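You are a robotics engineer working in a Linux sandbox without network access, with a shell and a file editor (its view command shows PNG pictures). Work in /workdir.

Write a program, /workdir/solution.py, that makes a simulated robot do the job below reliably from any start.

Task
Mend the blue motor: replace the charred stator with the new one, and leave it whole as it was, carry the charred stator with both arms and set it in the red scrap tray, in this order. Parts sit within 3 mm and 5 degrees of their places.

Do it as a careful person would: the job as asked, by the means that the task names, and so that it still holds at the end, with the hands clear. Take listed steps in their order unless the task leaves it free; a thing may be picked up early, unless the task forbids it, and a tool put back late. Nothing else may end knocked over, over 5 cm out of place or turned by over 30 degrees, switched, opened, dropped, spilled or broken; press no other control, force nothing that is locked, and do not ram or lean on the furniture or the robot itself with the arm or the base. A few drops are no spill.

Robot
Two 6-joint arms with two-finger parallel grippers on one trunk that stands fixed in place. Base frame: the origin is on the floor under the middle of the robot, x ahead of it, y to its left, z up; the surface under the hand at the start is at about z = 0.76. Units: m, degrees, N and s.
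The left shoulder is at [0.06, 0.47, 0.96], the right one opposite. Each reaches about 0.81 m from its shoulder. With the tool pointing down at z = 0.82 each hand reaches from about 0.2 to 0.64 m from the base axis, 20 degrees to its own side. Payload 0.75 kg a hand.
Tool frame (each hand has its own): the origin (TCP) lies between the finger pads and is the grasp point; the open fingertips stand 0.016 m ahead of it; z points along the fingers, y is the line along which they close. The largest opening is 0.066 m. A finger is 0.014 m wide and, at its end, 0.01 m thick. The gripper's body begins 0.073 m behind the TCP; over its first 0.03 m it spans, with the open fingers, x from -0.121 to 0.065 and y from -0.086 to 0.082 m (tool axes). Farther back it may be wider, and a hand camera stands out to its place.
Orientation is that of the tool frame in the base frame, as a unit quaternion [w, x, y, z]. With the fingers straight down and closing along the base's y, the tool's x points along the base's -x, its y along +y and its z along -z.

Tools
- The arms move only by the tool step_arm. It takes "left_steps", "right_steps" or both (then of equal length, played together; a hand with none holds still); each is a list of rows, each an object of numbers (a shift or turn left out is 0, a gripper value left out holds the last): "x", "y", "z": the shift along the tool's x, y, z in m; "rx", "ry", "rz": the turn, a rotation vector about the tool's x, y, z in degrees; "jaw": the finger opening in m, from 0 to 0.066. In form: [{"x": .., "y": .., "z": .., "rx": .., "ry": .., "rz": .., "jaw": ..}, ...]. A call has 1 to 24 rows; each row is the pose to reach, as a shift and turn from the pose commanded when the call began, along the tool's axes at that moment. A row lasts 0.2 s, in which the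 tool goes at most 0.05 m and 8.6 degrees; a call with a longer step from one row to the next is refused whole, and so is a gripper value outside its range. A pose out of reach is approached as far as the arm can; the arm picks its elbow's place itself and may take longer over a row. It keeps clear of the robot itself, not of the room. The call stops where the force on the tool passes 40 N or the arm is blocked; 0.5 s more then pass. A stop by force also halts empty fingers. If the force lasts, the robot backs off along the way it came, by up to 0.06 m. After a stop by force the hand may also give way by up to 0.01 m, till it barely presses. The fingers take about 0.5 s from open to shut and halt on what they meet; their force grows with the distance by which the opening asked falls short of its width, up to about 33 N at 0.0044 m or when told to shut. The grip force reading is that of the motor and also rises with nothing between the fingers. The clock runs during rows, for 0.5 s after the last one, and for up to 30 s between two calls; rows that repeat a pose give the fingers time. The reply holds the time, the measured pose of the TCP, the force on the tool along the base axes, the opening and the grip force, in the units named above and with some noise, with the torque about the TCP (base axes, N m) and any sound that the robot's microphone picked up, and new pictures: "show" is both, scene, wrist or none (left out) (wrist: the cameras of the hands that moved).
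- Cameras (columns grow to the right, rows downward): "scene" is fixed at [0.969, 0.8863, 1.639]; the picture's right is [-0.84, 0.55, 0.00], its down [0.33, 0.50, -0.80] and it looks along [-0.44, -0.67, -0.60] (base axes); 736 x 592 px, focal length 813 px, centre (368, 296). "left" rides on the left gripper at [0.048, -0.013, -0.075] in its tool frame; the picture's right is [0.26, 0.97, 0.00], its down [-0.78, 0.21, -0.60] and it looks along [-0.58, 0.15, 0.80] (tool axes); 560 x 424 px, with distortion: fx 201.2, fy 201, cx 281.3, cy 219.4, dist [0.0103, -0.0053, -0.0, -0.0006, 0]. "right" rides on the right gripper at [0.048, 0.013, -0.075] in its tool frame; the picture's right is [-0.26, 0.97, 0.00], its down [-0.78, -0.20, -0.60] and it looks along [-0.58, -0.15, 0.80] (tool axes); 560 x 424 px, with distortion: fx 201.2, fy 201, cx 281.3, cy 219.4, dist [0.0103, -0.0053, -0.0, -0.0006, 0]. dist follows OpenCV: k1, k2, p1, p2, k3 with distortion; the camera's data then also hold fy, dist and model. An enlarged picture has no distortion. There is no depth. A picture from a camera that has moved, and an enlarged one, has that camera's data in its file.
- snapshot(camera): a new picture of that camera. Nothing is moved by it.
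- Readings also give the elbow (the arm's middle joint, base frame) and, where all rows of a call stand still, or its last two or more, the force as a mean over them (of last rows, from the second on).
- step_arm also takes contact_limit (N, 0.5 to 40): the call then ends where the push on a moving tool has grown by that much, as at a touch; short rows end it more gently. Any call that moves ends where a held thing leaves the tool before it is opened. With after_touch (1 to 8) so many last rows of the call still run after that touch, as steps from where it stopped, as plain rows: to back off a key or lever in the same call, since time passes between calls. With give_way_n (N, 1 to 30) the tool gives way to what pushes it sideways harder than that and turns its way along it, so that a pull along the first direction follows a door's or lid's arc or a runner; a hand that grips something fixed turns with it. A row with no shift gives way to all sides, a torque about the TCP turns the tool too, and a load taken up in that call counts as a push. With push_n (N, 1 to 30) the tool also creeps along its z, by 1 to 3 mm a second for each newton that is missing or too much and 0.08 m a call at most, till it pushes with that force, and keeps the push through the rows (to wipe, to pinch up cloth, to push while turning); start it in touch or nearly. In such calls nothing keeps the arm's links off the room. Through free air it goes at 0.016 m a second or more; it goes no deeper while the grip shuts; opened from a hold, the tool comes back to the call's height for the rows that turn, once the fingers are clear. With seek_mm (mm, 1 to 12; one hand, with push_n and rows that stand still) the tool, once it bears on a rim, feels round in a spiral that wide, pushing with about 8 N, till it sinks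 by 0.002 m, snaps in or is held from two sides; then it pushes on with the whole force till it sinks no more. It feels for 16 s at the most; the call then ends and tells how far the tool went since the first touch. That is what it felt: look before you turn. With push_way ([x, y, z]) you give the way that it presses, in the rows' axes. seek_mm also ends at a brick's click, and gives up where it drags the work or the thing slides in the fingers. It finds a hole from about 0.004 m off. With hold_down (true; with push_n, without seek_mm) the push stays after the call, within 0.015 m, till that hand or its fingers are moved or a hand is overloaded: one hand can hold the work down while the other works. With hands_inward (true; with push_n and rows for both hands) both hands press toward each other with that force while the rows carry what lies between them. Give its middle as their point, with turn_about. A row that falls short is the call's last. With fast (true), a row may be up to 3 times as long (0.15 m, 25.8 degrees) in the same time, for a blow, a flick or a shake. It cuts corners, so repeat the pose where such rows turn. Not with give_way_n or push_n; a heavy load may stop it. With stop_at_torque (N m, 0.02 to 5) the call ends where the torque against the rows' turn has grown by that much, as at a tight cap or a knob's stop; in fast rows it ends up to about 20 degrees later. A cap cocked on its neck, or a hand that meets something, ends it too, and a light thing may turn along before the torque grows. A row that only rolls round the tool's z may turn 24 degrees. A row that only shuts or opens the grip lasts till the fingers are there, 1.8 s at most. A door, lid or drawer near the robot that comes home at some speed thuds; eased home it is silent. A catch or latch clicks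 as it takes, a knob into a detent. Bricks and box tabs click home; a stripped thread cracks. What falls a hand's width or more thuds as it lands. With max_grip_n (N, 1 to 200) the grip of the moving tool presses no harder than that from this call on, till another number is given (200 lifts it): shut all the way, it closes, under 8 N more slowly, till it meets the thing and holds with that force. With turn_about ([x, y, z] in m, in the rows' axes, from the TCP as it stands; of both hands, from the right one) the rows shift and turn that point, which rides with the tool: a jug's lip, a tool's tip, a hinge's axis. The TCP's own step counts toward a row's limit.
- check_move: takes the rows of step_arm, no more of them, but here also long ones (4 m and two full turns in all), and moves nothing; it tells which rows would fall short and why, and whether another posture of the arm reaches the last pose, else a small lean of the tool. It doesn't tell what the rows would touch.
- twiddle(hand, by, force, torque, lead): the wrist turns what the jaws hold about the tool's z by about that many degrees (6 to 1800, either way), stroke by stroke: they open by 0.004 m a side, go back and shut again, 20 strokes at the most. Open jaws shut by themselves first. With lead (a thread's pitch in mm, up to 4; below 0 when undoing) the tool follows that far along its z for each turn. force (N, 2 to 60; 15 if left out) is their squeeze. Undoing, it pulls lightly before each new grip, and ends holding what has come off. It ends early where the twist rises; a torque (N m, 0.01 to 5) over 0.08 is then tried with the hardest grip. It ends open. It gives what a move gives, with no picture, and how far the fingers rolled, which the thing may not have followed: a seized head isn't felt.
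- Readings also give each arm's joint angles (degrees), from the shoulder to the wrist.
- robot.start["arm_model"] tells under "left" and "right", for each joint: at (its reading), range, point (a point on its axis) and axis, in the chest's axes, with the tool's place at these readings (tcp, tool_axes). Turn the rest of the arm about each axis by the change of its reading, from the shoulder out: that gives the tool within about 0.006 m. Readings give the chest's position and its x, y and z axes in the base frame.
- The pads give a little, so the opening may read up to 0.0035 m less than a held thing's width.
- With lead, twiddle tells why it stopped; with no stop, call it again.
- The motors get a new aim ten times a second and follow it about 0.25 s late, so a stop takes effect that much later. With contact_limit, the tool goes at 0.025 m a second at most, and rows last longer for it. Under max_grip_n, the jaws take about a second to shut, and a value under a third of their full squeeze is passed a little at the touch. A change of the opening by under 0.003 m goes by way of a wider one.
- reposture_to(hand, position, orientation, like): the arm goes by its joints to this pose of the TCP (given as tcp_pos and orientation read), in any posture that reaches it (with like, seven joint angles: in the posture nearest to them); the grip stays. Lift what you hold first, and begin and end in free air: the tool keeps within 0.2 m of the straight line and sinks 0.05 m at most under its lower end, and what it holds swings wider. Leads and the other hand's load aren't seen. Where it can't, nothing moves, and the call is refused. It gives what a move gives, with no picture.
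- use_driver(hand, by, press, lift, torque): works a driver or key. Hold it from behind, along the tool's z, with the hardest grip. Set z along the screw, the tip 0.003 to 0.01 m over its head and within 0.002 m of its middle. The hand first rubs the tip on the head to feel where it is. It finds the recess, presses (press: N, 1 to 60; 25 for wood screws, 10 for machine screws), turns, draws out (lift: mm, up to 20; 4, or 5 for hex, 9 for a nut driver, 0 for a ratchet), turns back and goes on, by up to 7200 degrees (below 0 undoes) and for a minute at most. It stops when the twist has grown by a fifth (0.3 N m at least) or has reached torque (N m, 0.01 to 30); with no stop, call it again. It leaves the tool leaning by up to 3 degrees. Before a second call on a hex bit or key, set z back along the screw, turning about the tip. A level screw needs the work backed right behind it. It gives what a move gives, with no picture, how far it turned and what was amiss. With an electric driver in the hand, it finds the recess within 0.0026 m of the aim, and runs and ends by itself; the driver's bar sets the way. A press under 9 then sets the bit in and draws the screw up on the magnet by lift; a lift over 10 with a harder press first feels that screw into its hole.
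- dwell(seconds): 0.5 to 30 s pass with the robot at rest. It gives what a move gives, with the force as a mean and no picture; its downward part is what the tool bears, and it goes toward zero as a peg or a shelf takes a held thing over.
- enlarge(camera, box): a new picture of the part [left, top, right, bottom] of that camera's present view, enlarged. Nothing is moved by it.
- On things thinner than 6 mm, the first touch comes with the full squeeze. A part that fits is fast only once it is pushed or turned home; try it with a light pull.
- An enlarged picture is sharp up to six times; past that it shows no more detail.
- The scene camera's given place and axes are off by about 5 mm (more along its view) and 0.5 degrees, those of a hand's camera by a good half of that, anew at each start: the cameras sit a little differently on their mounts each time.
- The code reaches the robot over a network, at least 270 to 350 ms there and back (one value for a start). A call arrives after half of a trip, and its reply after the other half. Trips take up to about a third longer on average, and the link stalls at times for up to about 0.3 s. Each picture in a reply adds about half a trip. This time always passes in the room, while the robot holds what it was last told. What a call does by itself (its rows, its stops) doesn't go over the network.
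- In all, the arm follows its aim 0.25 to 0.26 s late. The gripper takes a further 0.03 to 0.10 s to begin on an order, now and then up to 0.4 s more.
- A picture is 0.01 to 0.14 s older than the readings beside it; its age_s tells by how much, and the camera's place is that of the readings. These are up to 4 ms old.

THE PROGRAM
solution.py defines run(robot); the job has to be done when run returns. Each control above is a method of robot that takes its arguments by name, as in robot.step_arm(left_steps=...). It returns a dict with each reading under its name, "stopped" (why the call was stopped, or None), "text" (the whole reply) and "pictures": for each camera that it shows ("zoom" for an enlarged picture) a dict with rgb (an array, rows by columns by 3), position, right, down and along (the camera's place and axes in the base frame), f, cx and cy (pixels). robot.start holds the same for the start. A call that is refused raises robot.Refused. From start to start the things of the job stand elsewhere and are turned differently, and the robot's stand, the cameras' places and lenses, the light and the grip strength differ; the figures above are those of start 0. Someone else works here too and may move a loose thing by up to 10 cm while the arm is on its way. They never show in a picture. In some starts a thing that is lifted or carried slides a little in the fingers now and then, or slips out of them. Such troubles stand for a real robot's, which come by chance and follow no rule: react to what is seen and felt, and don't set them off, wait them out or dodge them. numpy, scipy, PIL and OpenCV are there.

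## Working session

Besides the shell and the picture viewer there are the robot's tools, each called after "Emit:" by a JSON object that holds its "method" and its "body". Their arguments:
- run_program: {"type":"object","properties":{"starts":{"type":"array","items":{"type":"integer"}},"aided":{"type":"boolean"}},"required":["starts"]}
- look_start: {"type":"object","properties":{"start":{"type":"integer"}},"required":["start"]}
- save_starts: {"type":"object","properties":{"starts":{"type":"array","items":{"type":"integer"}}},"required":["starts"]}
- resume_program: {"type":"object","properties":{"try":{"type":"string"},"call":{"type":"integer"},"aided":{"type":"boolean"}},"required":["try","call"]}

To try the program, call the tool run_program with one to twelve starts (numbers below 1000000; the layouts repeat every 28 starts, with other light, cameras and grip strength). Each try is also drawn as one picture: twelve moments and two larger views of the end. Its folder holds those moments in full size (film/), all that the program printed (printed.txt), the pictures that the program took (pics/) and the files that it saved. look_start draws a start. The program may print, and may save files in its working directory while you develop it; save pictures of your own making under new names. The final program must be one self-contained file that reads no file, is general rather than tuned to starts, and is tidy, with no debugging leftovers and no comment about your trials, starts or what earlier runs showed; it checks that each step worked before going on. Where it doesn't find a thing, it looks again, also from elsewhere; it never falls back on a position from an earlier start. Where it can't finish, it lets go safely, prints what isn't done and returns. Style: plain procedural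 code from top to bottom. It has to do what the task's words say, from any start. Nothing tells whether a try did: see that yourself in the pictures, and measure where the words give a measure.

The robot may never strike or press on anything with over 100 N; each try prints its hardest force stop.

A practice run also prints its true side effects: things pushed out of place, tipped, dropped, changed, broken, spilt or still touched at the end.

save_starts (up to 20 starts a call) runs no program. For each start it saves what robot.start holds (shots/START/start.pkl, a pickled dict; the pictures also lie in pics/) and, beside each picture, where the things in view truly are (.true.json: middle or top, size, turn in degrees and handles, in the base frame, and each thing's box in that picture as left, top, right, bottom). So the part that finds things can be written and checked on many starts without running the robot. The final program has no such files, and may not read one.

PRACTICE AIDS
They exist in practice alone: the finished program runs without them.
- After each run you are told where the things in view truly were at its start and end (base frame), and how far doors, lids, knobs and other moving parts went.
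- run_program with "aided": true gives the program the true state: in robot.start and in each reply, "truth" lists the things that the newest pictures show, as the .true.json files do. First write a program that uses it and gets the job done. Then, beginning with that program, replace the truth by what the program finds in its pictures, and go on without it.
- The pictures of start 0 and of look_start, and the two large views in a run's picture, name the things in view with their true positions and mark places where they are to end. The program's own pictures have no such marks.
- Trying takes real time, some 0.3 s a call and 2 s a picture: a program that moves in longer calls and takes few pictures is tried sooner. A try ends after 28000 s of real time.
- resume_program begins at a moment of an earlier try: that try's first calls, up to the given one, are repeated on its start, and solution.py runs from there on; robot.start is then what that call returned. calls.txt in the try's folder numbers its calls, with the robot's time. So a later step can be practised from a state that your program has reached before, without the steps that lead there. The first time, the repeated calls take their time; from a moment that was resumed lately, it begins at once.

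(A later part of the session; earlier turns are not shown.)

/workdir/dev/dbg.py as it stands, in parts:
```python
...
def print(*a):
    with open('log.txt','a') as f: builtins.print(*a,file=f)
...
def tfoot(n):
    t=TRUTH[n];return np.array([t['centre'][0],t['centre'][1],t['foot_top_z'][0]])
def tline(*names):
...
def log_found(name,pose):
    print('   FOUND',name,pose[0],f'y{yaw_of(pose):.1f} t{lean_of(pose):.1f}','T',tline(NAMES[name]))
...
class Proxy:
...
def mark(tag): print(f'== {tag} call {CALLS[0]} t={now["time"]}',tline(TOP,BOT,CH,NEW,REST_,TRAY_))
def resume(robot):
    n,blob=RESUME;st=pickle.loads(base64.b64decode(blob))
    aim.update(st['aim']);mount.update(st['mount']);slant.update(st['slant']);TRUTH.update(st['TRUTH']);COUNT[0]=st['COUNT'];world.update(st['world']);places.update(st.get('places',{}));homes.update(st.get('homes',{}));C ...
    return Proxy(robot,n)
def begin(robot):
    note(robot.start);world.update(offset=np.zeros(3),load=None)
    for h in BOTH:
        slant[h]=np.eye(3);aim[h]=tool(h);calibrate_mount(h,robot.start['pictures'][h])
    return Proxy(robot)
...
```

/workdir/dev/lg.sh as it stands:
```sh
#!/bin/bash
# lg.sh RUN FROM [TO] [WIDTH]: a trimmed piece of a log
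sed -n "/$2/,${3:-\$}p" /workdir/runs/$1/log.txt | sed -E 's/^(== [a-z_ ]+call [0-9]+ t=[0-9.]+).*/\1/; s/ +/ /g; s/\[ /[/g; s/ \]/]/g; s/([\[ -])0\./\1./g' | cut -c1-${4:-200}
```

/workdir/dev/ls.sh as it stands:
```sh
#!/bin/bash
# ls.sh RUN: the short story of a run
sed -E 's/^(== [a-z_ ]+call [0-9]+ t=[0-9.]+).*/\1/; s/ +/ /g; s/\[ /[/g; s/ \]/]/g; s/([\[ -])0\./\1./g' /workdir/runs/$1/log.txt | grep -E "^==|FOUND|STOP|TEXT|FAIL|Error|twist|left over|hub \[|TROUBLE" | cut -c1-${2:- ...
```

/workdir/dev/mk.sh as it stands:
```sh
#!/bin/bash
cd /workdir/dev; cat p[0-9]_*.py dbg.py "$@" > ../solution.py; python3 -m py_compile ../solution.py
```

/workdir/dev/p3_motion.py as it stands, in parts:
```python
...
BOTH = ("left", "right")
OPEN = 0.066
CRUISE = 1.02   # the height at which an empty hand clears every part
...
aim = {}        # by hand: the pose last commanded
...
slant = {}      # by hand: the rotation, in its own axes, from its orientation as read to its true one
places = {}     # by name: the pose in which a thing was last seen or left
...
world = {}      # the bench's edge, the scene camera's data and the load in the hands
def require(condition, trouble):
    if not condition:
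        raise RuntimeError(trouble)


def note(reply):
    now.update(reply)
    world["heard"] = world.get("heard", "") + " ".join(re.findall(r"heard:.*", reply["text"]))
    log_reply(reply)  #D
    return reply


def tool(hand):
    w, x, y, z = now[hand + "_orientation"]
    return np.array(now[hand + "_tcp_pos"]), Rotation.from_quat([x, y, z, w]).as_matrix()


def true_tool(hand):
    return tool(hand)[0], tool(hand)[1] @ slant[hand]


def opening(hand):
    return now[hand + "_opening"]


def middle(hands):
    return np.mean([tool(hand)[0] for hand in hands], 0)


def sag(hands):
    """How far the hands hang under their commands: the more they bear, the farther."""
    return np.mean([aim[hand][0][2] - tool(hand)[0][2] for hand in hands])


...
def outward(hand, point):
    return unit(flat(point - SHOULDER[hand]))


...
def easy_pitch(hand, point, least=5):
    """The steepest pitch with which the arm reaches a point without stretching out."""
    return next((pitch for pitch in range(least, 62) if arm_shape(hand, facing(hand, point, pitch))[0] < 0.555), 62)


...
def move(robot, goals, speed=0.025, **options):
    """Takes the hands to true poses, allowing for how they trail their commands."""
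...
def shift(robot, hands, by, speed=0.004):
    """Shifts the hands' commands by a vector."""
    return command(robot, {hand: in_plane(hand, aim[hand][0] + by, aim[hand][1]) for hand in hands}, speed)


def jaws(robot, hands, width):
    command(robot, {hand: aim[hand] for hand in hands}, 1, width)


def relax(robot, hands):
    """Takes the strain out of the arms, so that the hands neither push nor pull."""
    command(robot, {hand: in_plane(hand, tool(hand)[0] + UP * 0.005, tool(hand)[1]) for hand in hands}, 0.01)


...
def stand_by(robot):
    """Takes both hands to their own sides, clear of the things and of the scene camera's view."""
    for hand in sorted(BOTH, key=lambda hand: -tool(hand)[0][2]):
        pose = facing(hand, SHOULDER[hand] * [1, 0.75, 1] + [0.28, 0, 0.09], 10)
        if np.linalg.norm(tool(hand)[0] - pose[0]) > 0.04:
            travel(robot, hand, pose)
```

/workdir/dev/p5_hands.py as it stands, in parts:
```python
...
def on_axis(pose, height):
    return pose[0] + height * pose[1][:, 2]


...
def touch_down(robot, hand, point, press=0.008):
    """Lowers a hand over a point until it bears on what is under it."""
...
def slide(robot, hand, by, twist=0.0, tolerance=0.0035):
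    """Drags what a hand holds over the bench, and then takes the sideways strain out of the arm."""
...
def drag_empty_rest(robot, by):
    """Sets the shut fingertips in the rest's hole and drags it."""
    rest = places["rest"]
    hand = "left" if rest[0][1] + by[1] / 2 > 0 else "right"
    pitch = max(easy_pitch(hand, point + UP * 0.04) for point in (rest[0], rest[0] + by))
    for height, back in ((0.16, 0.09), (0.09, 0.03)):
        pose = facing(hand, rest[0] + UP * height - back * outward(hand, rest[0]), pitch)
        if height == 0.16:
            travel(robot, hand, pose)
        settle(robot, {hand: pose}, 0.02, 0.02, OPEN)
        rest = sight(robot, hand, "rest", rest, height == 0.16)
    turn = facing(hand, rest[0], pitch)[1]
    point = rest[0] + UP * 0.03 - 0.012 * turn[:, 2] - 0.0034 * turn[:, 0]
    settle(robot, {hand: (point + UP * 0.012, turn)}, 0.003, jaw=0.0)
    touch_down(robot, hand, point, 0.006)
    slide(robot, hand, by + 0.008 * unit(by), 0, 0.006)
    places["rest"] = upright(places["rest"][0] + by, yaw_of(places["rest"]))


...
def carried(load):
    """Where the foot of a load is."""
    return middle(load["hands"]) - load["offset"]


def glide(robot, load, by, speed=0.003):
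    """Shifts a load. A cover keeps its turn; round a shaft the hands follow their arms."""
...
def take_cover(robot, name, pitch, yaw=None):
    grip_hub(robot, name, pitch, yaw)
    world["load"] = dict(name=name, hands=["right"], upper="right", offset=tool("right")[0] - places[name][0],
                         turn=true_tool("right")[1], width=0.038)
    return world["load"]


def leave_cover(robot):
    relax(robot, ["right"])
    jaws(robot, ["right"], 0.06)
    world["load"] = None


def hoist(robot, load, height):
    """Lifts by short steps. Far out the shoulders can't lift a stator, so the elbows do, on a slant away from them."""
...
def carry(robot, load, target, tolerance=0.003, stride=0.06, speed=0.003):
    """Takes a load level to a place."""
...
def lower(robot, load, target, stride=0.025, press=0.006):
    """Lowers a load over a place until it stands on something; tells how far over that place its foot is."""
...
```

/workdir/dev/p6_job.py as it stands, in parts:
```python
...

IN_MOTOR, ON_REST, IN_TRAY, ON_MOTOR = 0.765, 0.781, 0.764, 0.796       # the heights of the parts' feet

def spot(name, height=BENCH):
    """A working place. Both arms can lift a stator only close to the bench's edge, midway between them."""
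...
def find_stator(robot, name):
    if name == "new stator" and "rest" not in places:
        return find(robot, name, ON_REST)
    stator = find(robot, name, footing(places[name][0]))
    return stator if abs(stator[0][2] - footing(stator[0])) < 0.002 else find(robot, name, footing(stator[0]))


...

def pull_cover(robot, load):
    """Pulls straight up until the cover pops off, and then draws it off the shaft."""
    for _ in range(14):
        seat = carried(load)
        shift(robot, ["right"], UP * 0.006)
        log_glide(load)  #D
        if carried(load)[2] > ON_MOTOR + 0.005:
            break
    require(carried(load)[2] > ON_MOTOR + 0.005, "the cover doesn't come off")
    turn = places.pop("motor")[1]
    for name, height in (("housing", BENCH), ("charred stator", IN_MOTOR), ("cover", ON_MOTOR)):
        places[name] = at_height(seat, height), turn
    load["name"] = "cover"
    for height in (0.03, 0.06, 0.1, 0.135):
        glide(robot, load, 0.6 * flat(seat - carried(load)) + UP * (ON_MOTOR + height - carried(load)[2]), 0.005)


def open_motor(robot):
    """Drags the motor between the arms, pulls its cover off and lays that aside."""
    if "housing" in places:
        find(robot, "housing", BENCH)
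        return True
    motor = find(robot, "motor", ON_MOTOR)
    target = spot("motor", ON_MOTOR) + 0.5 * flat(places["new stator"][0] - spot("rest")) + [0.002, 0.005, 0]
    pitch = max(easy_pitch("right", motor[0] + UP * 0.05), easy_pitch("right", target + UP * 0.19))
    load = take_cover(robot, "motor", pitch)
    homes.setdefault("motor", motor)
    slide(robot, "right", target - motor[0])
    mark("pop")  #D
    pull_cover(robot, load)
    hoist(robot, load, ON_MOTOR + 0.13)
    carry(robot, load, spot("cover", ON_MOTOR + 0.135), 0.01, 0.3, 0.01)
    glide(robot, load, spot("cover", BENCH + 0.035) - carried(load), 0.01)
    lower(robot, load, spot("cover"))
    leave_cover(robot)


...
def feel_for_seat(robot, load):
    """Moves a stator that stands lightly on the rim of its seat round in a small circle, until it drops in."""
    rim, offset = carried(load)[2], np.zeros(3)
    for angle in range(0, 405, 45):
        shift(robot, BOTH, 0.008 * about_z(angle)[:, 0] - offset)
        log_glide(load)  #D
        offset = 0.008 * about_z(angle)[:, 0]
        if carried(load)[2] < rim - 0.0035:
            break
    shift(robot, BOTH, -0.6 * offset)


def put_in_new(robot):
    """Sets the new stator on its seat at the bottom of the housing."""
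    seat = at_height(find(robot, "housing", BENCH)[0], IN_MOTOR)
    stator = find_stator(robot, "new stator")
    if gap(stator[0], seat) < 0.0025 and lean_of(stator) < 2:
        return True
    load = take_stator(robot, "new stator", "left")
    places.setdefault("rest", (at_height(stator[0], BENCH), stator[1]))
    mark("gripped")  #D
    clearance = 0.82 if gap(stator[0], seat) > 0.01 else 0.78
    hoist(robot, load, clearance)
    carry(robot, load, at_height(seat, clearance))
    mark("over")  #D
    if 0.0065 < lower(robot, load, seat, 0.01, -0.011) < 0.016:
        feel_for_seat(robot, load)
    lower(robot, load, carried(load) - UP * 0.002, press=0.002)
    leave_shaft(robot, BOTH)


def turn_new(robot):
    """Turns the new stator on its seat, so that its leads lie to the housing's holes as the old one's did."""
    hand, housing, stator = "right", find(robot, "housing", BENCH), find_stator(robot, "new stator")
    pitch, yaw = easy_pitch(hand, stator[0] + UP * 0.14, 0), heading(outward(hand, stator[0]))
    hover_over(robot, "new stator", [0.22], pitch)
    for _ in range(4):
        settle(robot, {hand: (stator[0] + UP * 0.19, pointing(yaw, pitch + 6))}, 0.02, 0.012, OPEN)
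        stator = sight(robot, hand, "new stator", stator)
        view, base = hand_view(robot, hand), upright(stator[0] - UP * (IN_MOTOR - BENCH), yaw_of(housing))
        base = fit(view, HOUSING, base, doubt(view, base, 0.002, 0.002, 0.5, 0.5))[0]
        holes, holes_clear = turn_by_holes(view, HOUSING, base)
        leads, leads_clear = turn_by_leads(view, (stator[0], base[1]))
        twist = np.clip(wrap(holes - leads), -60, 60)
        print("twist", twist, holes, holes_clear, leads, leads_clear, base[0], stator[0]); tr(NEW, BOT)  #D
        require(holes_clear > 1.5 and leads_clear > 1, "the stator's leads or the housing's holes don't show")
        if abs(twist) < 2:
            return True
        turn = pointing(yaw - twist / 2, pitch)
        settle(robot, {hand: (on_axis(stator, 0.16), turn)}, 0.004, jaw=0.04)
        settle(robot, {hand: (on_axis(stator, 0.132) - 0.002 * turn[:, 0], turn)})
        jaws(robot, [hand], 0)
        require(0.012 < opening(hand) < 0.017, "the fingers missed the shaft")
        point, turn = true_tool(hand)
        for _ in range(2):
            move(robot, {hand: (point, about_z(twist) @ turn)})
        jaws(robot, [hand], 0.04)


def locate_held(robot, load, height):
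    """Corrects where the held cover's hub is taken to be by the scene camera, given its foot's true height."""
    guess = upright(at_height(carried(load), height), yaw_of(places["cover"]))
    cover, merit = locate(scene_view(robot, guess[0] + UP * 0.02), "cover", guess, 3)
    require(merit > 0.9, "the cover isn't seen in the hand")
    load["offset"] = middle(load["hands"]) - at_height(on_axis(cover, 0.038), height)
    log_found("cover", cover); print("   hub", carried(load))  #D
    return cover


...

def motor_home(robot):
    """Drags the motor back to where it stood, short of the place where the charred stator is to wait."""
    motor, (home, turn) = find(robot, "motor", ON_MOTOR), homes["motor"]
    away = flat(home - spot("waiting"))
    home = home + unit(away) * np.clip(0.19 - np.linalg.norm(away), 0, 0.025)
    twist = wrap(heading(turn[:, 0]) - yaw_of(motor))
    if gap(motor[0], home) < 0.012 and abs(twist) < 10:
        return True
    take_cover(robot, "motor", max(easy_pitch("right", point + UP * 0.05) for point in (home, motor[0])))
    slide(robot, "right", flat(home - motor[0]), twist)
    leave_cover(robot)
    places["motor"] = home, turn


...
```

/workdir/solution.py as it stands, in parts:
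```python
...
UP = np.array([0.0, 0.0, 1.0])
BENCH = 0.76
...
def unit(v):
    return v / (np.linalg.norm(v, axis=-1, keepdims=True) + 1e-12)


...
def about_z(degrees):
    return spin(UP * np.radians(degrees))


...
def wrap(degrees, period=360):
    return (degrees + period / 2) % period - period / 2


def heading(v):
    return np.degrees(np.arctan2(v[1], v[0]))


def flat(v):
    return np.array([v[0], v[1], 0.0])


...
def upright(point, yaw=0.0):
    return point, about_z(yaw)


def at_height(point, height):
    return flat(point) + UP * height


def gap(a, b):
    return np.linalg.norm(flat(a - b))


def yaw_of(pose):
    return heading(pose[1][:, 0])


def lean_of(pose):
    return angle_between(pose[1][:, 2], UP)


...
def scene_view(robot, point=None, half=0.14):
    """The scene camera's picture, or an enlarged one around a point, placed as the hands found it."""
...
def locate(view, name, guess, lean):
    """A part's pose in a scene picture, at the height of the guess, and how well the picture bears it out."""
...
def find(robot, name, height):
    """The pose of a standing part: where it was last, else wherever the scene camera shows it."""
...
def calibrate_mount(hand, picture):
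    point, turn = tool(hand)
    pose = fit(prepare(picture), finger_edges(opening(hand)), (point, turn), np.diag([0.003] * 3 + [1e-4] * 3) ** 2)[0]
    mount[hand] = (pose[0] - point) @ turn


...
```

```bash
cd /workdir; dev/lg.sh 033_start8 "== motor_home call 358" | grep -v "^ V\|FOUND" | sed 's/F\[[^]]*\] //g; s/ o1[0-9.]* / /g; s/| bott.*//' | cut -c1-130
```

```text
== motor_home call 358 t=622.5
down r t=638.5 p=[.5015 -.1219 .8467] a=[-5 0 0] F=[-8 -6 1] o=0.0559 lag=[5 4 8] w=66
down r t=639.9 p=[.5025 -.1209 .843] a=[-5 0 0] F=[-8 -7 4] o=0.0562 lag=[4 3 6] w=65
down r t=641.2 p=[.5049 -.1194 .843] a=[-6 0 0] F=[1 1 11] o=0.0562 lag=[1 1 0] w=64
down r t=642.5 p=[.5047 -.1195 .8431] a=[-7 0 0] F=[4 5 15] o=0.0562 lag=[-1 -1 -6] w=62
hub r t=644.3 p=[.505 -.1196 .8442] a=[-7 0 0] F=[4 3 16] o=0.0431 lag=[-2 -1 -8] w=62
slide r t=649.8 p=[.5372 -.1478 .8438] a=[-6 -1 -7] F=[-15 1 14] o=0.043 lag=[22 -36 -7] w=64 [.5604 -.1832 .8442]
slide r t=652.4 p=[.5538 -.1704 .8439] a=[-7 -1 -8] F=[-12 1 13] o=0.043 lag=[21 -39 -7] w=64 [.5604 -.1832 .8442]
slide r t=654.0 p=[.5548 -.1712 .8437] a=[-7 -1 -8] F=[-11 5 15] o=0.043 lag=[25 -47 -7] w=64 [.5604 -.1832 .8442]
slide r t=655.6 p=[.5645 -.1851 .8441] a=[-7 -1 -8] F=[-3 8 16] o=0.0432 lag=[20 -42 -7] w=64 [.5604 -.1832 .8442]
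== motor_home call 379 t=660.1
== make_way call 382 t=664.9
at shaft l t=685.3 p=[.4646 .0852 .897] a=[-44 2 3] F=[-5 4 2] o=0.0404 lag=[4 -4 10] w=7 [.4653 .087 .8978]
at shaft r t=685.3 p=[.4568 .1073 .8548] a=[-76 -2 0] F=[-5 -8 2] o=0.04 lag=[5 3 14] w=-28 [.4585 .107 .8563]
== gripped call 396 t=687.0
 g 397 [.4604 .0944 .7602] l lag[5 -5 32] r lag[5 3 36] T char [.473 .098 .759] y-74 t1 
 g 398 [.4617 .0936 .7688] l lag[5 -5 37] r lag[4 3 42] T char [.475 .096 .768] y-74 t0 
 g 399 [.463 .0939 .7772] l lag[5 -5 37] r lag[3 3 42] T char [.477 .097 .776] y-74 t0 
 g 400 [.4609 .094 .7842] l lag[6 -5 39] r lag[5 3 43] T char [.474 .097 .783] y-73 t0 
 g 401 [.4583 .0354 .7968] l lag[8 -6 27] r lag[5 1 31] T char [.472 .039 .795] y-76 t1 
 g 402 [.4589 -.0222 .7933] l lag[7 -4 27] r lag[2 3 31] T char [.473 -.019 .792] y-78 t0 
 g 403 [.4588 -.0254 .7808] l lag[6 1 14] r lag[1 7 18] T char [.473 -.022 .779] y-78 t1 
 g 404 [.4559 -.0206 .7636] l lag[7 0 15] r lag[3 6 18] T char [.47 -.017 .761] y-78 t1 
 g 405 [.4579 -.02 .7602] l lag[7 0 11] r lag[2 6 15] T char [.472 -.017 .759] y-78 t1 
 g 406 [.46 -.019 .7601] l lag[4 -2 5] r lag[0 6 8] T char [.474 -.017 .759] y-78 t0 
 g 407 [.4603 -.0192 .7599] l lag[1 -2 -2] r lag[-3 5 1] T char [.474 -.017 .759] y-78 t0 
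 g 408 [.4625 -.0203 .7599] l lag[-3 -1 -10] r lag[-7 5 -6] T char [.476 -.017 .758] y-78 t1 
== make_way call 411 t=720.8
== fetch_tray call 416 t=730.8
tray l t=747.1 p=[.6265 .3859 .7943] a=[-23 -6 -14] F=[4 -1 3] o=0.0028 lag=[2 -1 6] w=30
slide l t=755.8 p=[.5685 .2801 .7928] a=[-23 -9 -21] F=[8 -1 3] o=0.0028 lag=[-4 -11 8] w=28 [.5628 .2696 .7943]
slide l t=757.5 p=[.5642 .2709 .7929] a=[-22 -8 -20] F=[7 -1 4] o=0.0028 lag=[-4 -9 8] w=28 [.5628 .2696 .7943]
== fetch_tray call 431 t=759.8
== scrap_charred call 434 t=765.0
at shaft r t=786.2 p=[.464 -.0082 .8984] a=[-48 -2 -1] F=[-4 -6 2] o=0.0403 lag=[4 4 11] w=6 [.465 -.0083 .8998]
at shaft l t=786.2 p=[.4499 -.0371 .8535] a=[-76 1 1] F=[-5 5 2] o=0.0395 lag=[4 -2 11] w=-42 [.4505 -.0359 .8544]
== gripped call 449 t=787.6
 g 450 [.4589 -.0196 .7601] l lag[6 -2 33] r lag[6 4 33] T char [.47 -.017 .759] y-79 t1 
 g 451 [.4602 -.0191 .7668] l lag[7 -3 41] r lag[7 3 41] T char [.472 -.016 .765] y-78 t1 
 g 452 [.4628 -.0182 .7734] l lag[6 -5 41] r lag[6 2 41] T char [.474 -.015 .77] y-78 t2 
 g 453 [.4624 -.0196 .7794] l lag[6 -5 42] r lag[7 3 42] T char [.474 -.016 .777] y-79 t1 
 g 454 [.4615 -.0212 .7842] l lag[7 -3 43] r lag[7 4 43] T char [.473 -.018 .782] y-79 t1 
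 g 455 [.4624 -.021 .7889] l lag[7 -2 43] r lag[7 4 43] T char [.474 -.018 .787] y-79 t1 
 g 456 [.4636 -.0199 .794] l lag[6 -2 43] r lag[6 4 43] T char [.475 -.017 .792] y-79 t1 
 g 457 [.4638 -.0197 .7995] l lag[5 -3 42] r lag[5 4 43] T char [.475 -.017 .798] y-79 t1 
 g 458 [.4642 -.0197 .8063] l lag[4 -2 41] r lag[4 4 41] T char [.475 -.017 .805] y-79 t0 
 g 459 [.4633 -.0198 .8129] l lag[4 -3 41] r lag[4 4 41] T char [.474 -.017 .812] y-79 t1 
 g 460 [.4694 .0377 .8267] l lag[3 0 29] r lag[6 6 30] T char [.481 .042 .824] y-75 t1 
 g 461 [.477 .1009 .8233] l lag[0 -3 29] r lag[6 2 29] T char [.488 .105 .82] y-71 t1 
 g 462 [.4829 .1619 .8201] l lag[-1 -6 28] r lag[7 -1 28] T char [.493 .167 .817] y-67 t1 
 g 463 [.4827 .1633 .8204] l lag[-1 -11 24] r lag[8 -6 24] T char [.493 .168 .817] y-66 t1 
 g 464 [.4809 .1591 .8141] l lag[2 -11 26] r lag[10 -7 26] T char [.49 .163 .811] y-67 t1 
 g 465 [.4822 .1568 .7958] l lag[3 -9 19] r lag[10 -4 20] T char [.492 .161 .793] y-67 t0 
 g 466 [.482 .1571 .7718] l lag[3 -8 18] r lag[11 -3 19] T char [.493 .162 .768] y-67 t1 
 g 467 [.4827 .1587 .7661] l lag[3 -9 17] r lag[11 -3 17] T char [.493 .164 .761] y-67 t2 
 g 468 [.4854 .1586 .7659] l lag[1 -8 10] r lag[9 -3 11] T char [.496 .164 .761] y-67 t2 
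 g 469 [.4864 .158 .7657] l lag[-2 -7 4] r lag[6 -3 4] T char [.497 .164 .761] y-68 t2 
 g 470 [.4879 .1579 .7654] l lag[-5 -7 -3] r lag[2 -2 -3] T char [.498 .163 .762] y-68 t2 
 g 471 [.4881 .1584 .7651] l lag[-9 -6 -10] r lag[-2 -2 -10] T char [.498 .164 .762] y-68 t1 
== scrap_charred call 474 t=839.4
== tray_home call 480 t=849.2
tray l t=867.9 p=[.5634 .2693 .7905] a=[-22 -9 -20] F=[2 0 3] o=0.0028 lag=[2 -3 7] w=28
slide l t=872.0 p=[.6158 .2721 .7906] a=[-22 -9 -21] F=[-14 3 5] o=0.0027 lag=[10 12 7] w=36 [.6239 .2868 .7905]
slide l t=873.7 p=[.6221 .281 .791] a=[-22 -10 -23] F=[-7 0 4] o=0.0028 lag=[9 13 6] w=37 [.6239 .2868 .7905]
slide l t=875.0 p=[.6226 .281 .7911] a=[-22 -10 -23] F=[-5 -3 4] o=0.0028 lag=[10 17 6] w=37 [.6239 .2868 .7905]
== tray_home call 496 t=877.9
== rest_home call 499 t=883.4
down l t=896.4 p=[.5832 .0019 .8082] a=[-48 2 1] F=[-8 7 3] o=0.0 lag=[2 -5 12] w=13
down l t=897.8 p=[.5822 .0012 .8027] a=[-47 1 1] F=[-7 6 4] o=0.0 lag=[3 -5 12] w=13
down l t=899.1 p=[.5828 .0001 .8006] a=[-48 1 1] F=[-2 1 2] o=0.0 lag=[3 -3 8] w=12
down l t=900.4 p=[.5839 -.0015 .8004] a=[-49 2 1] F=[-6 5 8] o=0.0 lag=[2 0 2] w=11
down l t=901.7 p=[.5851 -.0024 .8004] a=[-49 2 1] F=[1 -2 7] o=0.0 lag=[0 3 -4] w=10
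down l t=903.0 p=[.5852 -.0007 .8] a=[-51 1 1] F=[8 -5 10] o=0.0 lag=[-2 5 -10] w=8
slide l t=905.9 p=[.5676 -.0005 .8002] a=[-51 1 1] F=[10 -6 9] o=0.0 lag=[-21 -12 -10] w=5 [.5487 -.0166 .8]
slide l t=907.8 p=[.5617 -.0019 .7998] a=[-51 1 1] F=[10 -4 8] o=0.0 lag=[-28 -21 -10] w=4 [.5487 -.0166 .8]
slide l t=909.5 p=[.538 -.0262 .7999] a=[-50 1 1] F=[-2 6 11] o=0.0 lag=[-14 -7 -10] w=4 [.5487 -.0166 .8]
== rest_home call 516 t=911.2
== end call 520 t=916.9
```

```bash
cd /workdir; python3 - <<'E'
p='dev/p6_job.py';s=open(p).read()
def rep(a,b,cnt=1):
    global s
    assert a in s,a
    s=s.replace(a,b)
rep('''    if 0.0065 < lower(robot, load, seat, 0.01, -0.011) < 0.016:
        feel_for_seat(robot, load)
''','''    for _ in range(2):
        if lower(robot, load, seat, 0.012, -0.011) < 0.0035 or not feel_for_seat(robot, load):
            break
''')
rep('''            break
    shift(robot, BOTH, -0.6 * offset)
''','''            break
    shift(robot, BOTH, -0.6 * offset)
    return carried(load)[2] < rim - 0.003
''')
rep('''    if "housing" in places:
        find(robot, "housing", BENCH)
        return True
    motor = find(robot, "motor", ON_MOTOR)
''','''    if "cover" in places and gap(places["cover"][0], places["housing"][0]) < 0.02:
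        join_up("charred stator")
    if "cover" in places:
        find(robot, "housing", BENCH)
        cover = find(robot, "cover", BENCH)
        if gap(cover[0], spot("cover")) < 0.07:
            return True
        return park_cover(robot, take_cover(robot, "cover", easy_pitch("right", cover[0] + UP * 0.19)))
    motor = find(robot, "motor", ON_MOTOR)
''')
rep('''    pull_cover(robot, load)
    hoist(robot, load, ON_MOTOR + 0.13)
    carry(robot, load, spot("cover", ON_MOTOR + 0.135), 0.01, 0.3, 0.01)
    glide(robot, load, spot("cover", BENCH + 0.035) - carried(load), 0.01)
    lower(robot, load, spot("cover"))
    leave_cover(robot)
''','''    pull_cover(robot, load)
    park_cover(robot, load)
''')
rep('''def open_motor(robot):''','''def park_cover(robot, load):
    hoist(robot, load, ON_MOTOR + 0.13)
    carry(robot, load, spot("cover", ON_MOTOR + 0.135), 0.01, 0.3, 0.01)
    glide(robot, load, spot("cover", BENCH + 0.04) - carried(load), 0.01)
    lower(robot, load, spot("cover"))
    leave_cover(robot)


def join_up(stator):
    """From here on the cover, the housing and the stator between them are one thing."""
    places["motor"] = places.pop("cover")
    del places["housing"], places[stator]


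def open_motor(robot):''')
a=s.index('def locate_held');b=s.index('def motor_home')
s=s[:a]+'''def line_up_cover(robot, load, target, turn):
    """Levels the held cover, turns it like the housing and brings its hub over the shaft, by the scene camera."""
    for _ in range(4):
        foot = carried(load)
        cover, merit = locate(scene_view(robot, foot + UP * 0.02), "cover", (foot, turn), 3)
        require(merit > 0.9, "the cover isn't seen in the hand")
        load["offset"] = middle(load["hands"]) - at_height(on_axis(cover, 0.038), foot[2])
        log_found("cover", cover); print("   hub", carried(load))  #D
        if gap(carried(load), target) < 0.002 and lean_of(cover) < 1.5 and abs(yaw_of(cover) - heading(turn[:, 0])) < 2:
            return
        load["turn"] = upright(foot, heading(turn[:, 0]))[1] @ cover[1].T @ true_tool("right")[1]
        glide(robot, load, flat(target - carried(load)))


def close_motor(robot):
    """Sets the cover back over the shaft, hole over hole, and presses it until it snaps home."""
    if "motor" in places:
        find(robot, "motor", ON_MOTOR)
        return True
    hand, housing, cover = "right", find(robot, "housing", BENCH), find(robot, "cover", BENCH)
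    target, twist = at_height(find_stator(robot, "new stator")[0], ON_MOTOR), wrap(yaw_of(housing) - yaw_of(cover))
    pitch = max(easy_pitch(hand, cover[0] + UP * 0.05), easy_pitch(hand, target + UP * 0.19))
    load = take_cover(robot, "cover", pitch, heading(outward(hand, target)) - twist)
    mark("cover gripped")  #D
    hoist(robot, load, ON_MOTOR + 0.13)
    load["turn"], places["cover"] = about_z(twist) @ load["turn"], (carried(load), housing[1])
    carry(robot, load, target + UP * 0.13, 0.006, 0.3, 0.01)
    glide(robot, load, flat(target - carried(load)) + UP * (target[2] + 0.125 - carried(load)[2]))
    mark("cover over")  #D
    world["heard"] = ""
    for _ in range(4):
        line_up_cover(robot, load, target, housing[1])
        if descend(robot, load, target + UP * 0.086, 0.02, 0.002) < 0.003:
            descend(robot, load, target + UP * 0.068, 0.006, 0.002)
        if carried(load)[2] < ON_MOTOR + 0.072:
            lower(robot, load, target, 0.016, 0.016)
        print("left over", carried(load)[2] - ON_MOTOR)  #D
        if "snap" in world["heard"]:
            leave_cover(robot)
            return join_up("new stator")
        if 0.068 < carried(load)[2] - ON_MOTOR < 0.084:
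            load["offset"][2] += carried(load)[2] - ON_SHAFT
        hoist(robot, load, carried(load)[2] + 0.012)
    park_cover(robot, load)


'''+s[b:]
rep("IN_MOTOR, ON_REST, IN_TRAY, ON_MOTOR = 0.765, 0.781, 0.764, 0.796       # the heights of the parts' feet",
"""IN_MOTOR, ON_REST, IN_TRAY = 0.765, 0.781, 0.764    # the heights of a stator's foot
ON_MOTOR, ON_SHAFT = 0.796, 0.872                   # of the cover's: at home, and caught on the shaft's tip""")
rep('''    slide(robot, "right", target - motor[0])''','''    relax(robot, ["right"])
    slide(robot, "right", target - motor[0])''')
rep('''    slide(robot, "right", flat(home - motor[0]), twist)''','''    relax(robot, ["right"])
    slide(robot, "right", flat(home - motor[0]), twist)''')
s+='''

JOB = [(get_bearings, "finding the new stator"), (clear_tray, "making room beside the tray"),
       (push_rest_back, "making room beside the new stator"), (open_motor, "opening the motor"),
       (take_out_charred, "taking the charred stator out"), (put_in_new, "seating the new stator"),
       (turn_new, "turning the new stator to its place"), (close_motor, "closing the motor"),
       (motor_home, "putting the motor back"), (make_way, "making way for the tray"),
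       (fetch_tray, "fetching the tray"), (scrap_charred, "setting the charred stator in the tray"),
       (tray_home, "putting the tray back"), (rest_home, "putting the stator rest back")]


def let_go(robot):
    """Sets down what the hands still hold, opens them and draws them back."""
    load, world["load"] = world["load"], None
    if load and any(opening(hand) > load["width"] for hand in load["hands"]):
        lower(robot, dict(load, width=-1), at_height(carried(load), BENCH), 0.012)
    low = [hand for hand in BOTH if tool(hand)[0][2] < CRUISE - 0.04]
    if low:
        relax(robot, low)
        for hand in low:
            jaws(robot, [hand], min(opening(hand) + 0.02, OPEN))
        move(robot, {hand: (tool(hand)[0] + UP * 0.03 - 0.06 * tool(hand)[1][:, 2], true_tool(hand)[1])
                     for hand in low}, 0.012)


def see_through(robot, step):
    """Repeats a step until it finds its work done; after a mishap it lets go and looks anew."""
    mishap = False
    for _ in range(7):
        try:
            if mishap:
                mishap = False
                let_go(robot)
            mark(step.__name__)  #D
            stand_by(robot)
            if step(robot):
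                return True
        except (RuntimeError, robot.Refused) as trouble:
            print(f"Trouble: {trouble}")
            mishap = True
    return False


def run(robot):
    robot = begin(robot)  #D
    world.update(offset=np.zeros(3), load=None, heard="")
    note(robot.start)
    for hand in BOTH:
        slant[hand], aim[hand] = np.eye(3), tool(hand)
        calibrate_mount(hand, robot.start["pictures"][hand])
    for number, (step, _) in enumerate(JOB):
        if not see_through(robot, step):
            print("Not done: " + ", ".join(words for _, words in JOB[number:]) + ".")
            try:
                let_go(robot)
                stand_by(robot)
            except (RuntimeError, robot.Refused) as trouble:
                print(f"The hands aren't clear: {trouble}")
            return
    mark("end")  #D
    print("The motor is mended and the charred stator is in the scrap tray.")
'''
open(p,'w').write(s)

p='dev/p5_hands.py';s=open(p).read()
rep('''    touch_down(robot, hand, point, 0.006)
    slide(robot, hand, by + 0.008 * unit(by), 0, 0.006)''','''    touch_down(robot, hand, point, 0.002)
    shift(robot, [hand], UP * (0.006 - sag([hand])))
    slide(robot, hand, by, 0, 0.008)''')
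s+='''

def descend(robot, load, target, stride, press):
    """Lowers a load to a place, or until it stands on something; tells how far over that place its foot is."""
    for _ in range(30):
        before = carried(load)
        if before[2] < target[2] + 0.002:
            break
        glide(robot, load, 0.7 * flat(target - before) - UP * np.clip(before[2] - target[2], 0.005, stride))
        if carried(load)[2] > before[2] - 0.002 and sag(load["hands"]) < -press:
            break
    return carried(load)[2] - target[2]
'''
open(p,'w').write(s)

p='dev/p3_motion.py';s=open(p).read()
rep('''    world["heard"] = world.get("heard", "") + " ".join(''','''    world["heard"] += " ".join(''')
open(p,'w').write(s)

p='dev/dbg.py';s=open(p).read()
rep("t['centre'][1],t['foot_top_z'][0]])","t['centre'][1],t['centre'][2]-t['size'][2]/2])")
a=s.index('def begin');s=s[:a]+'''def begin(robot): return Proxy(robot)
def job_from(robot,name):
    robot=resume(robot);names=[s.__name__ for s,_ in JOB]
    for step,_ in JOB[names.index(name):]:
        if not see_through(robot,step): print('FAILED');return
    mark('end')
'''
rep("world.update(st['world']);","world.update(dict(heard=''),**st['world']);")
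open(p,'w').write(s)
E
sed -i 's/TROUBLE/Trouble|Not done/' dev/ls.sh; echo > dev/e0.py; dev/mk.sh e0.py; python3 -m pyflakes solution.py 2>/dev/null | head
```

```text
(no output)
```

Emit:
{"method": "run_program", "body": {"starts": [1,5,9,11,16,27], "aided": true}}

```text
start 1: the program ran to its end; ended at 727 s after 419 calls; force stops 0; side effects: none; picture: runs/034_start1/film.png
truly, at the start (base frame, m): blue fan bottom cover middle [0.521, -0.183, 0.778], turned -88.0 degrees; new stator middle [0.529, 0.028, 0.853], turned -81.0 degrees; blue fan top cover middle [0.521, -0.183, 0.818], turned -88.0 degrees; charred stator middle [0.521, -0.183, 0.837], turned -88.0 degrees; scrap top [0.508, 0.23, 0.764], turned -91.0 degrees; stator rest middle [0.529, 0.028, 0.775], turned -81.0 degrees; red scrap tray middle [0.508, 0.23, 0.777], turned -91.0 degrees; wire brush middle [0.685, 0.17, 0.78], turned 87.0 degrees; tare key middle [0.704, -0.142, 0.781], slid to -0.0 (shut 0.0, open 0.002)
truly, at the end (base frame, m): blue fan bottom cover middle [0.526, -0.184, 0.778], turned -92.0 degrees; new stator middle [0.526, -0.184, 0.837], turned -92.0 degrees; blue fan top cover middle [0.526, -0.184, 0.818], turned -93.0 degrees; charred stator middle [0.498, 0.204, 0.836], turned -63.0 degrees; red scrap tray middle [0.507, 0.226, 0.777], turned -91.0 degrees
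truly, parts that move: tare key slides from 0 (shut) to 2 (open) mm: -0 at the start, -0 to -0 on the way, -0 at the end; turn counter turns from 0 (shut) to 360 (open) degrees: 0 at the start, 0 to 0 on the way, 0 at the end; combination pliers handle turns from 0 (shut) to 32 (open) degrees: 0 at the start, 0 to 0 on the way, 0 at the end

start 5: the program ran to its end; ended at 386 s after 244 calls; force stops 1, the hardest at 40 N; side effects: none; picture: runs/034_start5/film.png
truly, at the start (base frame, m): blue fan bottom cover middle [0.517, -0.2, 0.778], turned -95.0 degrees; new stator middle [0.549, 0.01, 0.853], turned -93.0 degrees; blue fan top cover middle [0.517, -0.2, 0.818], turned -95.0 degrees; charred stator middle [0.517, -0.2, 0.837], turned -95.0 degrees; scrap top [0.58, 0.22, 0.764], turned -95.0 degrees; stator rest middle [0.549, 0.01, 0.775], turned -93.0 degrees; red scrap tray middle [0.58, 0.22, 0.777], turned -95.0 degrees; black cone middle [0.51, -0.88, 0.778], turned -90.0 degrees; cone holder middle [0.54, -0.88, 0.768], turned 0.0 degrees; sample former set middle [0.59, -0.785, 0.823], turned -90.0 degrees; brass thumb nut middle [0.57, -0.88, 0.783], turned -90.0 degrees
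truly, at the end (base frame, m): blue fan bottom cover middle [0.477, -0.137, 0.778], turned -96.0 degrees; new stator middle [0.596, 0.02, 0.853], turned -97.0 degrees; blue fan rotor ring middle [0.477, -0.137, 0.793], turned -96.0 degrees; blue fan top cover middle [0.555, -0.374, 0.782], turned -98.0 degrees; charred stator middle [0.477, -0.137, 0.837], turned -97.0 degrees; scrap top [0.582, 0.304, 0.764], turned -95.0 degrees; red scrap tray middle [0.582, 0.304, 0.777], turned -95.0 degrees
truly, parts that move: tare key slides from 0 (shut) to 2 (open) mm: -0 at the start, -0 to -0 on the way, -0 at the end

start 9: the program ran to its end; ended at 791 s after 473 calls; force stops 0; side effects: none; picture: runs/034_start9/film.png
truly, at the start (base frame, m): blue fan bottom cover middle [0.534, -0.256, 0.778], turned -98.0 degrees; new stator middle [0.578, -0.057, 0.853], turned -91.0 degrees; blue fan top cover middle [0.534, -0.256, 0.818], turned -98.0 degrees; charred stator middle [0.534, -0.256, 0.837], turned -98.0 degrees; scrap top [0.589, 0.173, 0.764], turned -92.0 degrees; stator rest middle [0.578, -0.057, 0.775], turned -91.0 degrees; red scrap tray middle [0.589, 0.173, 0.777], turned -92.0 degrees; wire brush middle [0.735, 0.07, 0.78], turned 87.0 degrees
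truly, at the end (base frame, m): blue fan bottom cover middle [0.535, -0.256, 0.778], turned -100.0 degrees; new stator middle [0.535, -0.256, 0.837], turned -98.0 degrees; blue fan top cover middle [0.535, -0.256, 0.818], turned -99.0 degrees; charred stator middle [0.581, 0.156, 0.836], turned -70.0 degrees; red scrap tray middle [0.591, 0.175, 0.777], turned -92.0 degrees
truly, parts that move: tare key slides from 0 (shut) to 2 (open) mm: -0 at the start, -0 to -0 on the way, -0 at the end

start 11: the program ran to its end; ended at 764 s after 441 calls; force stops 0; side effects: none; picture: runs/034_start11/film.png
truly, at the start (base frame, m): blue fan bottom cover middle [0.509, -0.346, 0.778], turned -91.0 degrees; new stator middle [0.524, -0.048, 0.853], turned -117.0 degrees; blue fan top cover middle [0.509, -0.346, 0.818], turned -91.0 degrees; charred stator middle [0.509, -0.346, 0.837], turned -91.0 degrees; scrap top [0.51, 0.207, 0.764], turned -87.0 degrees; stator rest middle [0.524, -0.048, 0.775], turned -117.0 degrees; red scrap tray middle [0.51, 0.207, 0.777], turned -87.0 degrees; wire brush middle [0.685, 0.12, 0.78], turned 87.0 degrees
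truly, at the end (base frame, m): blue fan bottom cover middle [0.511, -0.347, 0.778], turned -93.0 degrees; new stator middle [0.511, -0.346, 0.837], turned -93.0 degrees; blue fan top cover middle [0.511, -0.347, 0.818], turned -96.0 degrees; charred stator middle [0.501, 0.18, 0.836], turned -72.0 degrees; scrap top [0.51, 0.203, 0.764], turned -88.0 degrees; red scrap tray middle [0.51, 0.203, 0.777], turned -88.0 degrees
truly, parts that move: tare key slides from 0 (shut) to 2 (open) mm: -0 at the start, -0 to -0 on the way, -0 at the end; turn counter turns from 0 (shut) to 360 (open) degrees: 0 at the start, 0 to 0 on the way, 0 at the end

start 16: the program ran to its end; ended at 405 s after 267 calls; force stops 0; side effects: none; picture: runs/034_start16/film.png
truly, at the start (base frame, m): blue fan bottom cover middle [0.585, -0.268, 0.778], turned -109.0 degrees; new stator middle [0.571, -0.017, 0.853], turned -76.0 degrees; blue fan top cover middle [0.585, -0.268, 0.818], turned -109.0 degrees; charred stator middle [0.585, -0.268, 0.837], turned -109.0 degrees; scrap top [0.616, 0.275, 0.764], turned -92.0 degrees; stator rest middle [0.571, -0.017, 0.775], turned -76.0 degrees; red scrap tray middle [0.616, 0.275, 0.777], turned -92.0 degrees
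truly, at the end (base frame, m): blue fan bottom cover middle [0.52, -0.103, 0.778], turned -111.0 degrees; new stator middle [0.633, 0.026, 0.853], turned -73.0 degrees; blue fan rotor ring middle [0.52, -0.103, 0.793], turned -111.0 degrees; blue fan top cover middle [0.604, -0.348, 0.782], turned -114.0 degrees; charred stator middle [0.515, 0.114, 0.832], turned -94.0 degrees; scrap top [0.617, 0.298, 0.764], turned -91.0 degrees; red scrap tray middle [0.617, 0.298, 0.777], turned -91.0 degrees
truly, parts that move: tare key slides from 0 (shut) to 2 (open) mm: -0 at the start, -0 to -0 on the way, -0 at the end; turn counter turns from 0 (shut) to 360 (open) degrees: 0 at the start, 0 to 0 on the way, 0 at the end

start 27: the program ran to its end; ended at 637 s after 391 calls; force stops 3, the hardest at 40 N; side effects: none; picture: runs/034_start27/film.png
truly, at the start (base frame, m): blue fan bottom cover middle [0.497, -0.254, 0.778], turned -94.0 degrees; new stator middle [0.463, -0.056, 0.853], turned -88.0 degrees; blue fan top cover middle [0.497, -0.254, 0.818], turned -94.0 degrees; charred stator middle [0.497, -0.254, 0.837], turned -94.0 degrees; scrap top [0.53, 0.188, 0.764], turned -102.0 degrees; stator rest middle [0.463, -0.056, 0.775], turned -88.0 degrees; red scrap tray middle [0.53, 0.188, 0.777], turned -102.0 degrees; tare key middle [0.704, -0.242, 0.781], slid to -0.0 (shut 0.0, open 0.002); grey fan top cover middle [0.758, -0.478, 0.833], turned 130.0 degrees; grey fan stator middle [0.758, -0.478, 0.853], turned 130.0 degrees; grey fan bottom cover middle [0.758, -0.478, 0.794], turned 130.0 degrees
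truly, at the end (base frame, m): blue fan bottom cover middle [0.434, -0.144, 0.778], turned -93.0 degrees; new stator middle [0.434, -0.144, 0.837], turned -90.0 degrees; blue fan rotor ring middle [0.434, -0.144, 0.793], turned -93.0 degrees; blue fan top cover middle [0.503, -0.371, 0.782], turned -93.0 degrees; charred stator middle [0.428, 0.091, 0.832], turned -80.0 degrees; scrap top [0.53, 0.292, 0.764], turned -102.0 degrees; red scrap tray middle [0.53, 0.292, 0.777], turned -102.0 degrees
truly, parts that move: tare key slides from 0 (shut) to 2 (open) mm: -0 at the start, -0 to -0 on the way, -0 at the end
```

```bash
cd /workdir; cat > dev/st.sh <<'E'
#!/bin/bash
# st.sh RUN...: steps and troubles in one paragraph
for r in "$@"; do echo "## $r"; grep -E "^==|STOP|TEXT|FAIL|Error|Trouble|Not done|left over|aren" /workdir/runs/$r/log.txt | grep -vE "^== (gripped|over|pop|cover)" | sed -E 's/^== ([a-z_]+) call ([0-9]+).*/\1@\2/; s/ +/ /g; s/TEXT [0-9.]+ //; s/(left over -?[0-9]\.[0-9]{3})[0-9e-]*/\1/' | cut -c1-150 | tr '\n' ';' ; echo; done
E
chmod +x dev/st.sh; dev/st.sh 034_start{1,5,9,11,16,27}
```

```text
## 034_start1
get_bearings@0;clear_tray@19;clear_tray@34;push_rest_back@37;push_rest_back@56;open_motor@59; heard: pop;open_motor@100;take_out_charred@104;take_out_charred@139;put_in_new@144;put_in_new@183;turn_new@189;close_motor@208; heard: snap;left over 0.000;close_motor@257;motor_home@260;motor_home@286;make_way@289;make_way@318;fetch_tray@323;fetch_tray@338;scrap_charred@341;scrap_charred@378;tray_home@384;tray_home@398;rest_home@401;rest_home@416;end@419;
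## 034_start5
get_bearings@0;clear_tray@19;clear_tray@35;push_rest_back@38;push_rest_back@55;open_motor@58; STOP 131.0 stopped in row 5 (right hand): the force on the tool passed its limit at 40 N (the readings are from after the stop); the commanded pose i; STOP 135.8 stopped in row 5 (right hand): the held thing left the tool; the commanded pose is now the measured one;Trouble: the cover slipped out of the fingers;open_motor@94; heard: pop;open_motor@135;take_out_charred@139;Trouble: the right hand doesn't see the charred stator;take_out_charred@151;Trouble: the right hand doesn't see the charred stator;take_out_charred@166;Trouble: the right hand doesn't see the charred stator;take_out_charred@181;Trouble: the right hand doesn't see the charred stator;take_out_charred@196;Trouble: the right hand doesn't see the charred stator;take_out_charred@211;Trouble: the right hand doesn't see the charred stator;take_out_charred@226;Trouble: the right hand doesn't see the charred stator;Not done: taking the charred stator out, seating the new stator, turning the new stator to its place, closing the motor, putting the motor back, makin;
## 034_start9
get_bearings@0;clear_tray@19;clear_tray@35;push_rest_back@38;push_rest_back@56;open_motor@59; heard: pop;open_motor@102;take_out_charred@106;take_out_charred@147;put_in_new@152;put_in_new@199;turn_new@205;close_motor@234;left over 0.059; heard: snap;left over 0.0;close_motor@306;motor_home@309;motor_home@332;make_way@335;make_way@366;fetch_tray@371;fetch_tray@386;scrap_charred@389;scrap_charred@428;tray_home@434;tray_home@450;rest_home@453;rest_home@470;end@473;
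## 034_start11
get_bearings@0;clear_tray@18;clear_tray@33;push_rest_back@36;push_rest_back@53;open_motor@56; heard: pop;open_motor@100;take_out_charred@104;take_out_charred@145;put_in_new@150;put_in_new@185;turn_new@191;close_motor@221; heard: snap;left over -0.000;close_motor@272;motor_home@275;motor_home@302;make_way@305;make_way@333;fetch_tray@338;fetch_tray@354;scrap_charred@357;scrap_charred@394;tray_home@400;tray_home@420;rest_home@423;rest_home@438;end@441;
## 034_start16
get_bearings@0;clear_tray@20;clear_tray@35;push_rest_back@38;push_rest_back@57;push_rest_back@78;push_rest_back@101;open_motor@104; heard: pop;open_motor@147;Trouble: the housing isn't seen;open_motor@158;take_out_charred@162;take_out_charred@199;put_in_new@204;Trouble: the housing isn't seen;put_in_new@213;Trouble: the housing isn't seen;put_in_new@222;Trouble: the housing isn't seen;put_in_new@231;Trouble: the housing isn't seen;put_in_new@240;Trouble: the housing isn't seen;put_in_new@249;Trouble: the housing isn't seen;put_in_new@258;Trouble: the housing isn't seen;Not done: seating the new stator, turning the new stator to its place, closing the motor, putting the motor back, making way for the tray, fetching th;
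## 034_start27
get_bearings@0;clear_tray@19;clear_tray@36;push_rest_back@39;push_rest_back@58;open_motor@61; STOP 148.4 stopped in row 2 (right hand): the force on the tool passed its limit at 40 N (the readings are from after the stop); the commanded pose i; STOP 151.2 stopped in row 10 (right hand): the held thing left the tool; the commanded pose is now the measured one;Trouble: the cover slipped out of the fingers;open_motor@99; STOP 195.4 stopped in row 5 (right hand): the force on the tool passed its limit at 40 N (the readings are from after the stop); the commanded pose i; STOP 199.9 stopped in row 4 (right hand): the force on the tool passed its limit at 40 N (the readings are from after the stop); the commanded pose i;Trouble: the cover slipped out of the fingers;open_motor@132; heard: pop;open_motor@171;take_out_charred@175;take_out_charred@209;put_in_new@214;put_in_new@251;put_in_new@288;turn_new@294;Trouble: the stator's leads or the housing's holes don't show;turn_new@318;Trouble: the stator's leads or the housing's holes don't show;turn_new@330;Trouble: the stator's leads or the housing's holes don't show;turn_new@342;Trouble: the stator's leads or the housing's holes don't show;turn_new@354;Trouble: the stator's leads or the housing's holes don't show;turn_new@366;Trouble: the stator's leads or the housing's holes don't show;turn_new@378;Trouble: the stator's leads or the housing's holes don't show;Not done: turning the new stator to its place, closing the motor, putting the motor back, making way for the tray, fetching the tray, setting the char;
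```

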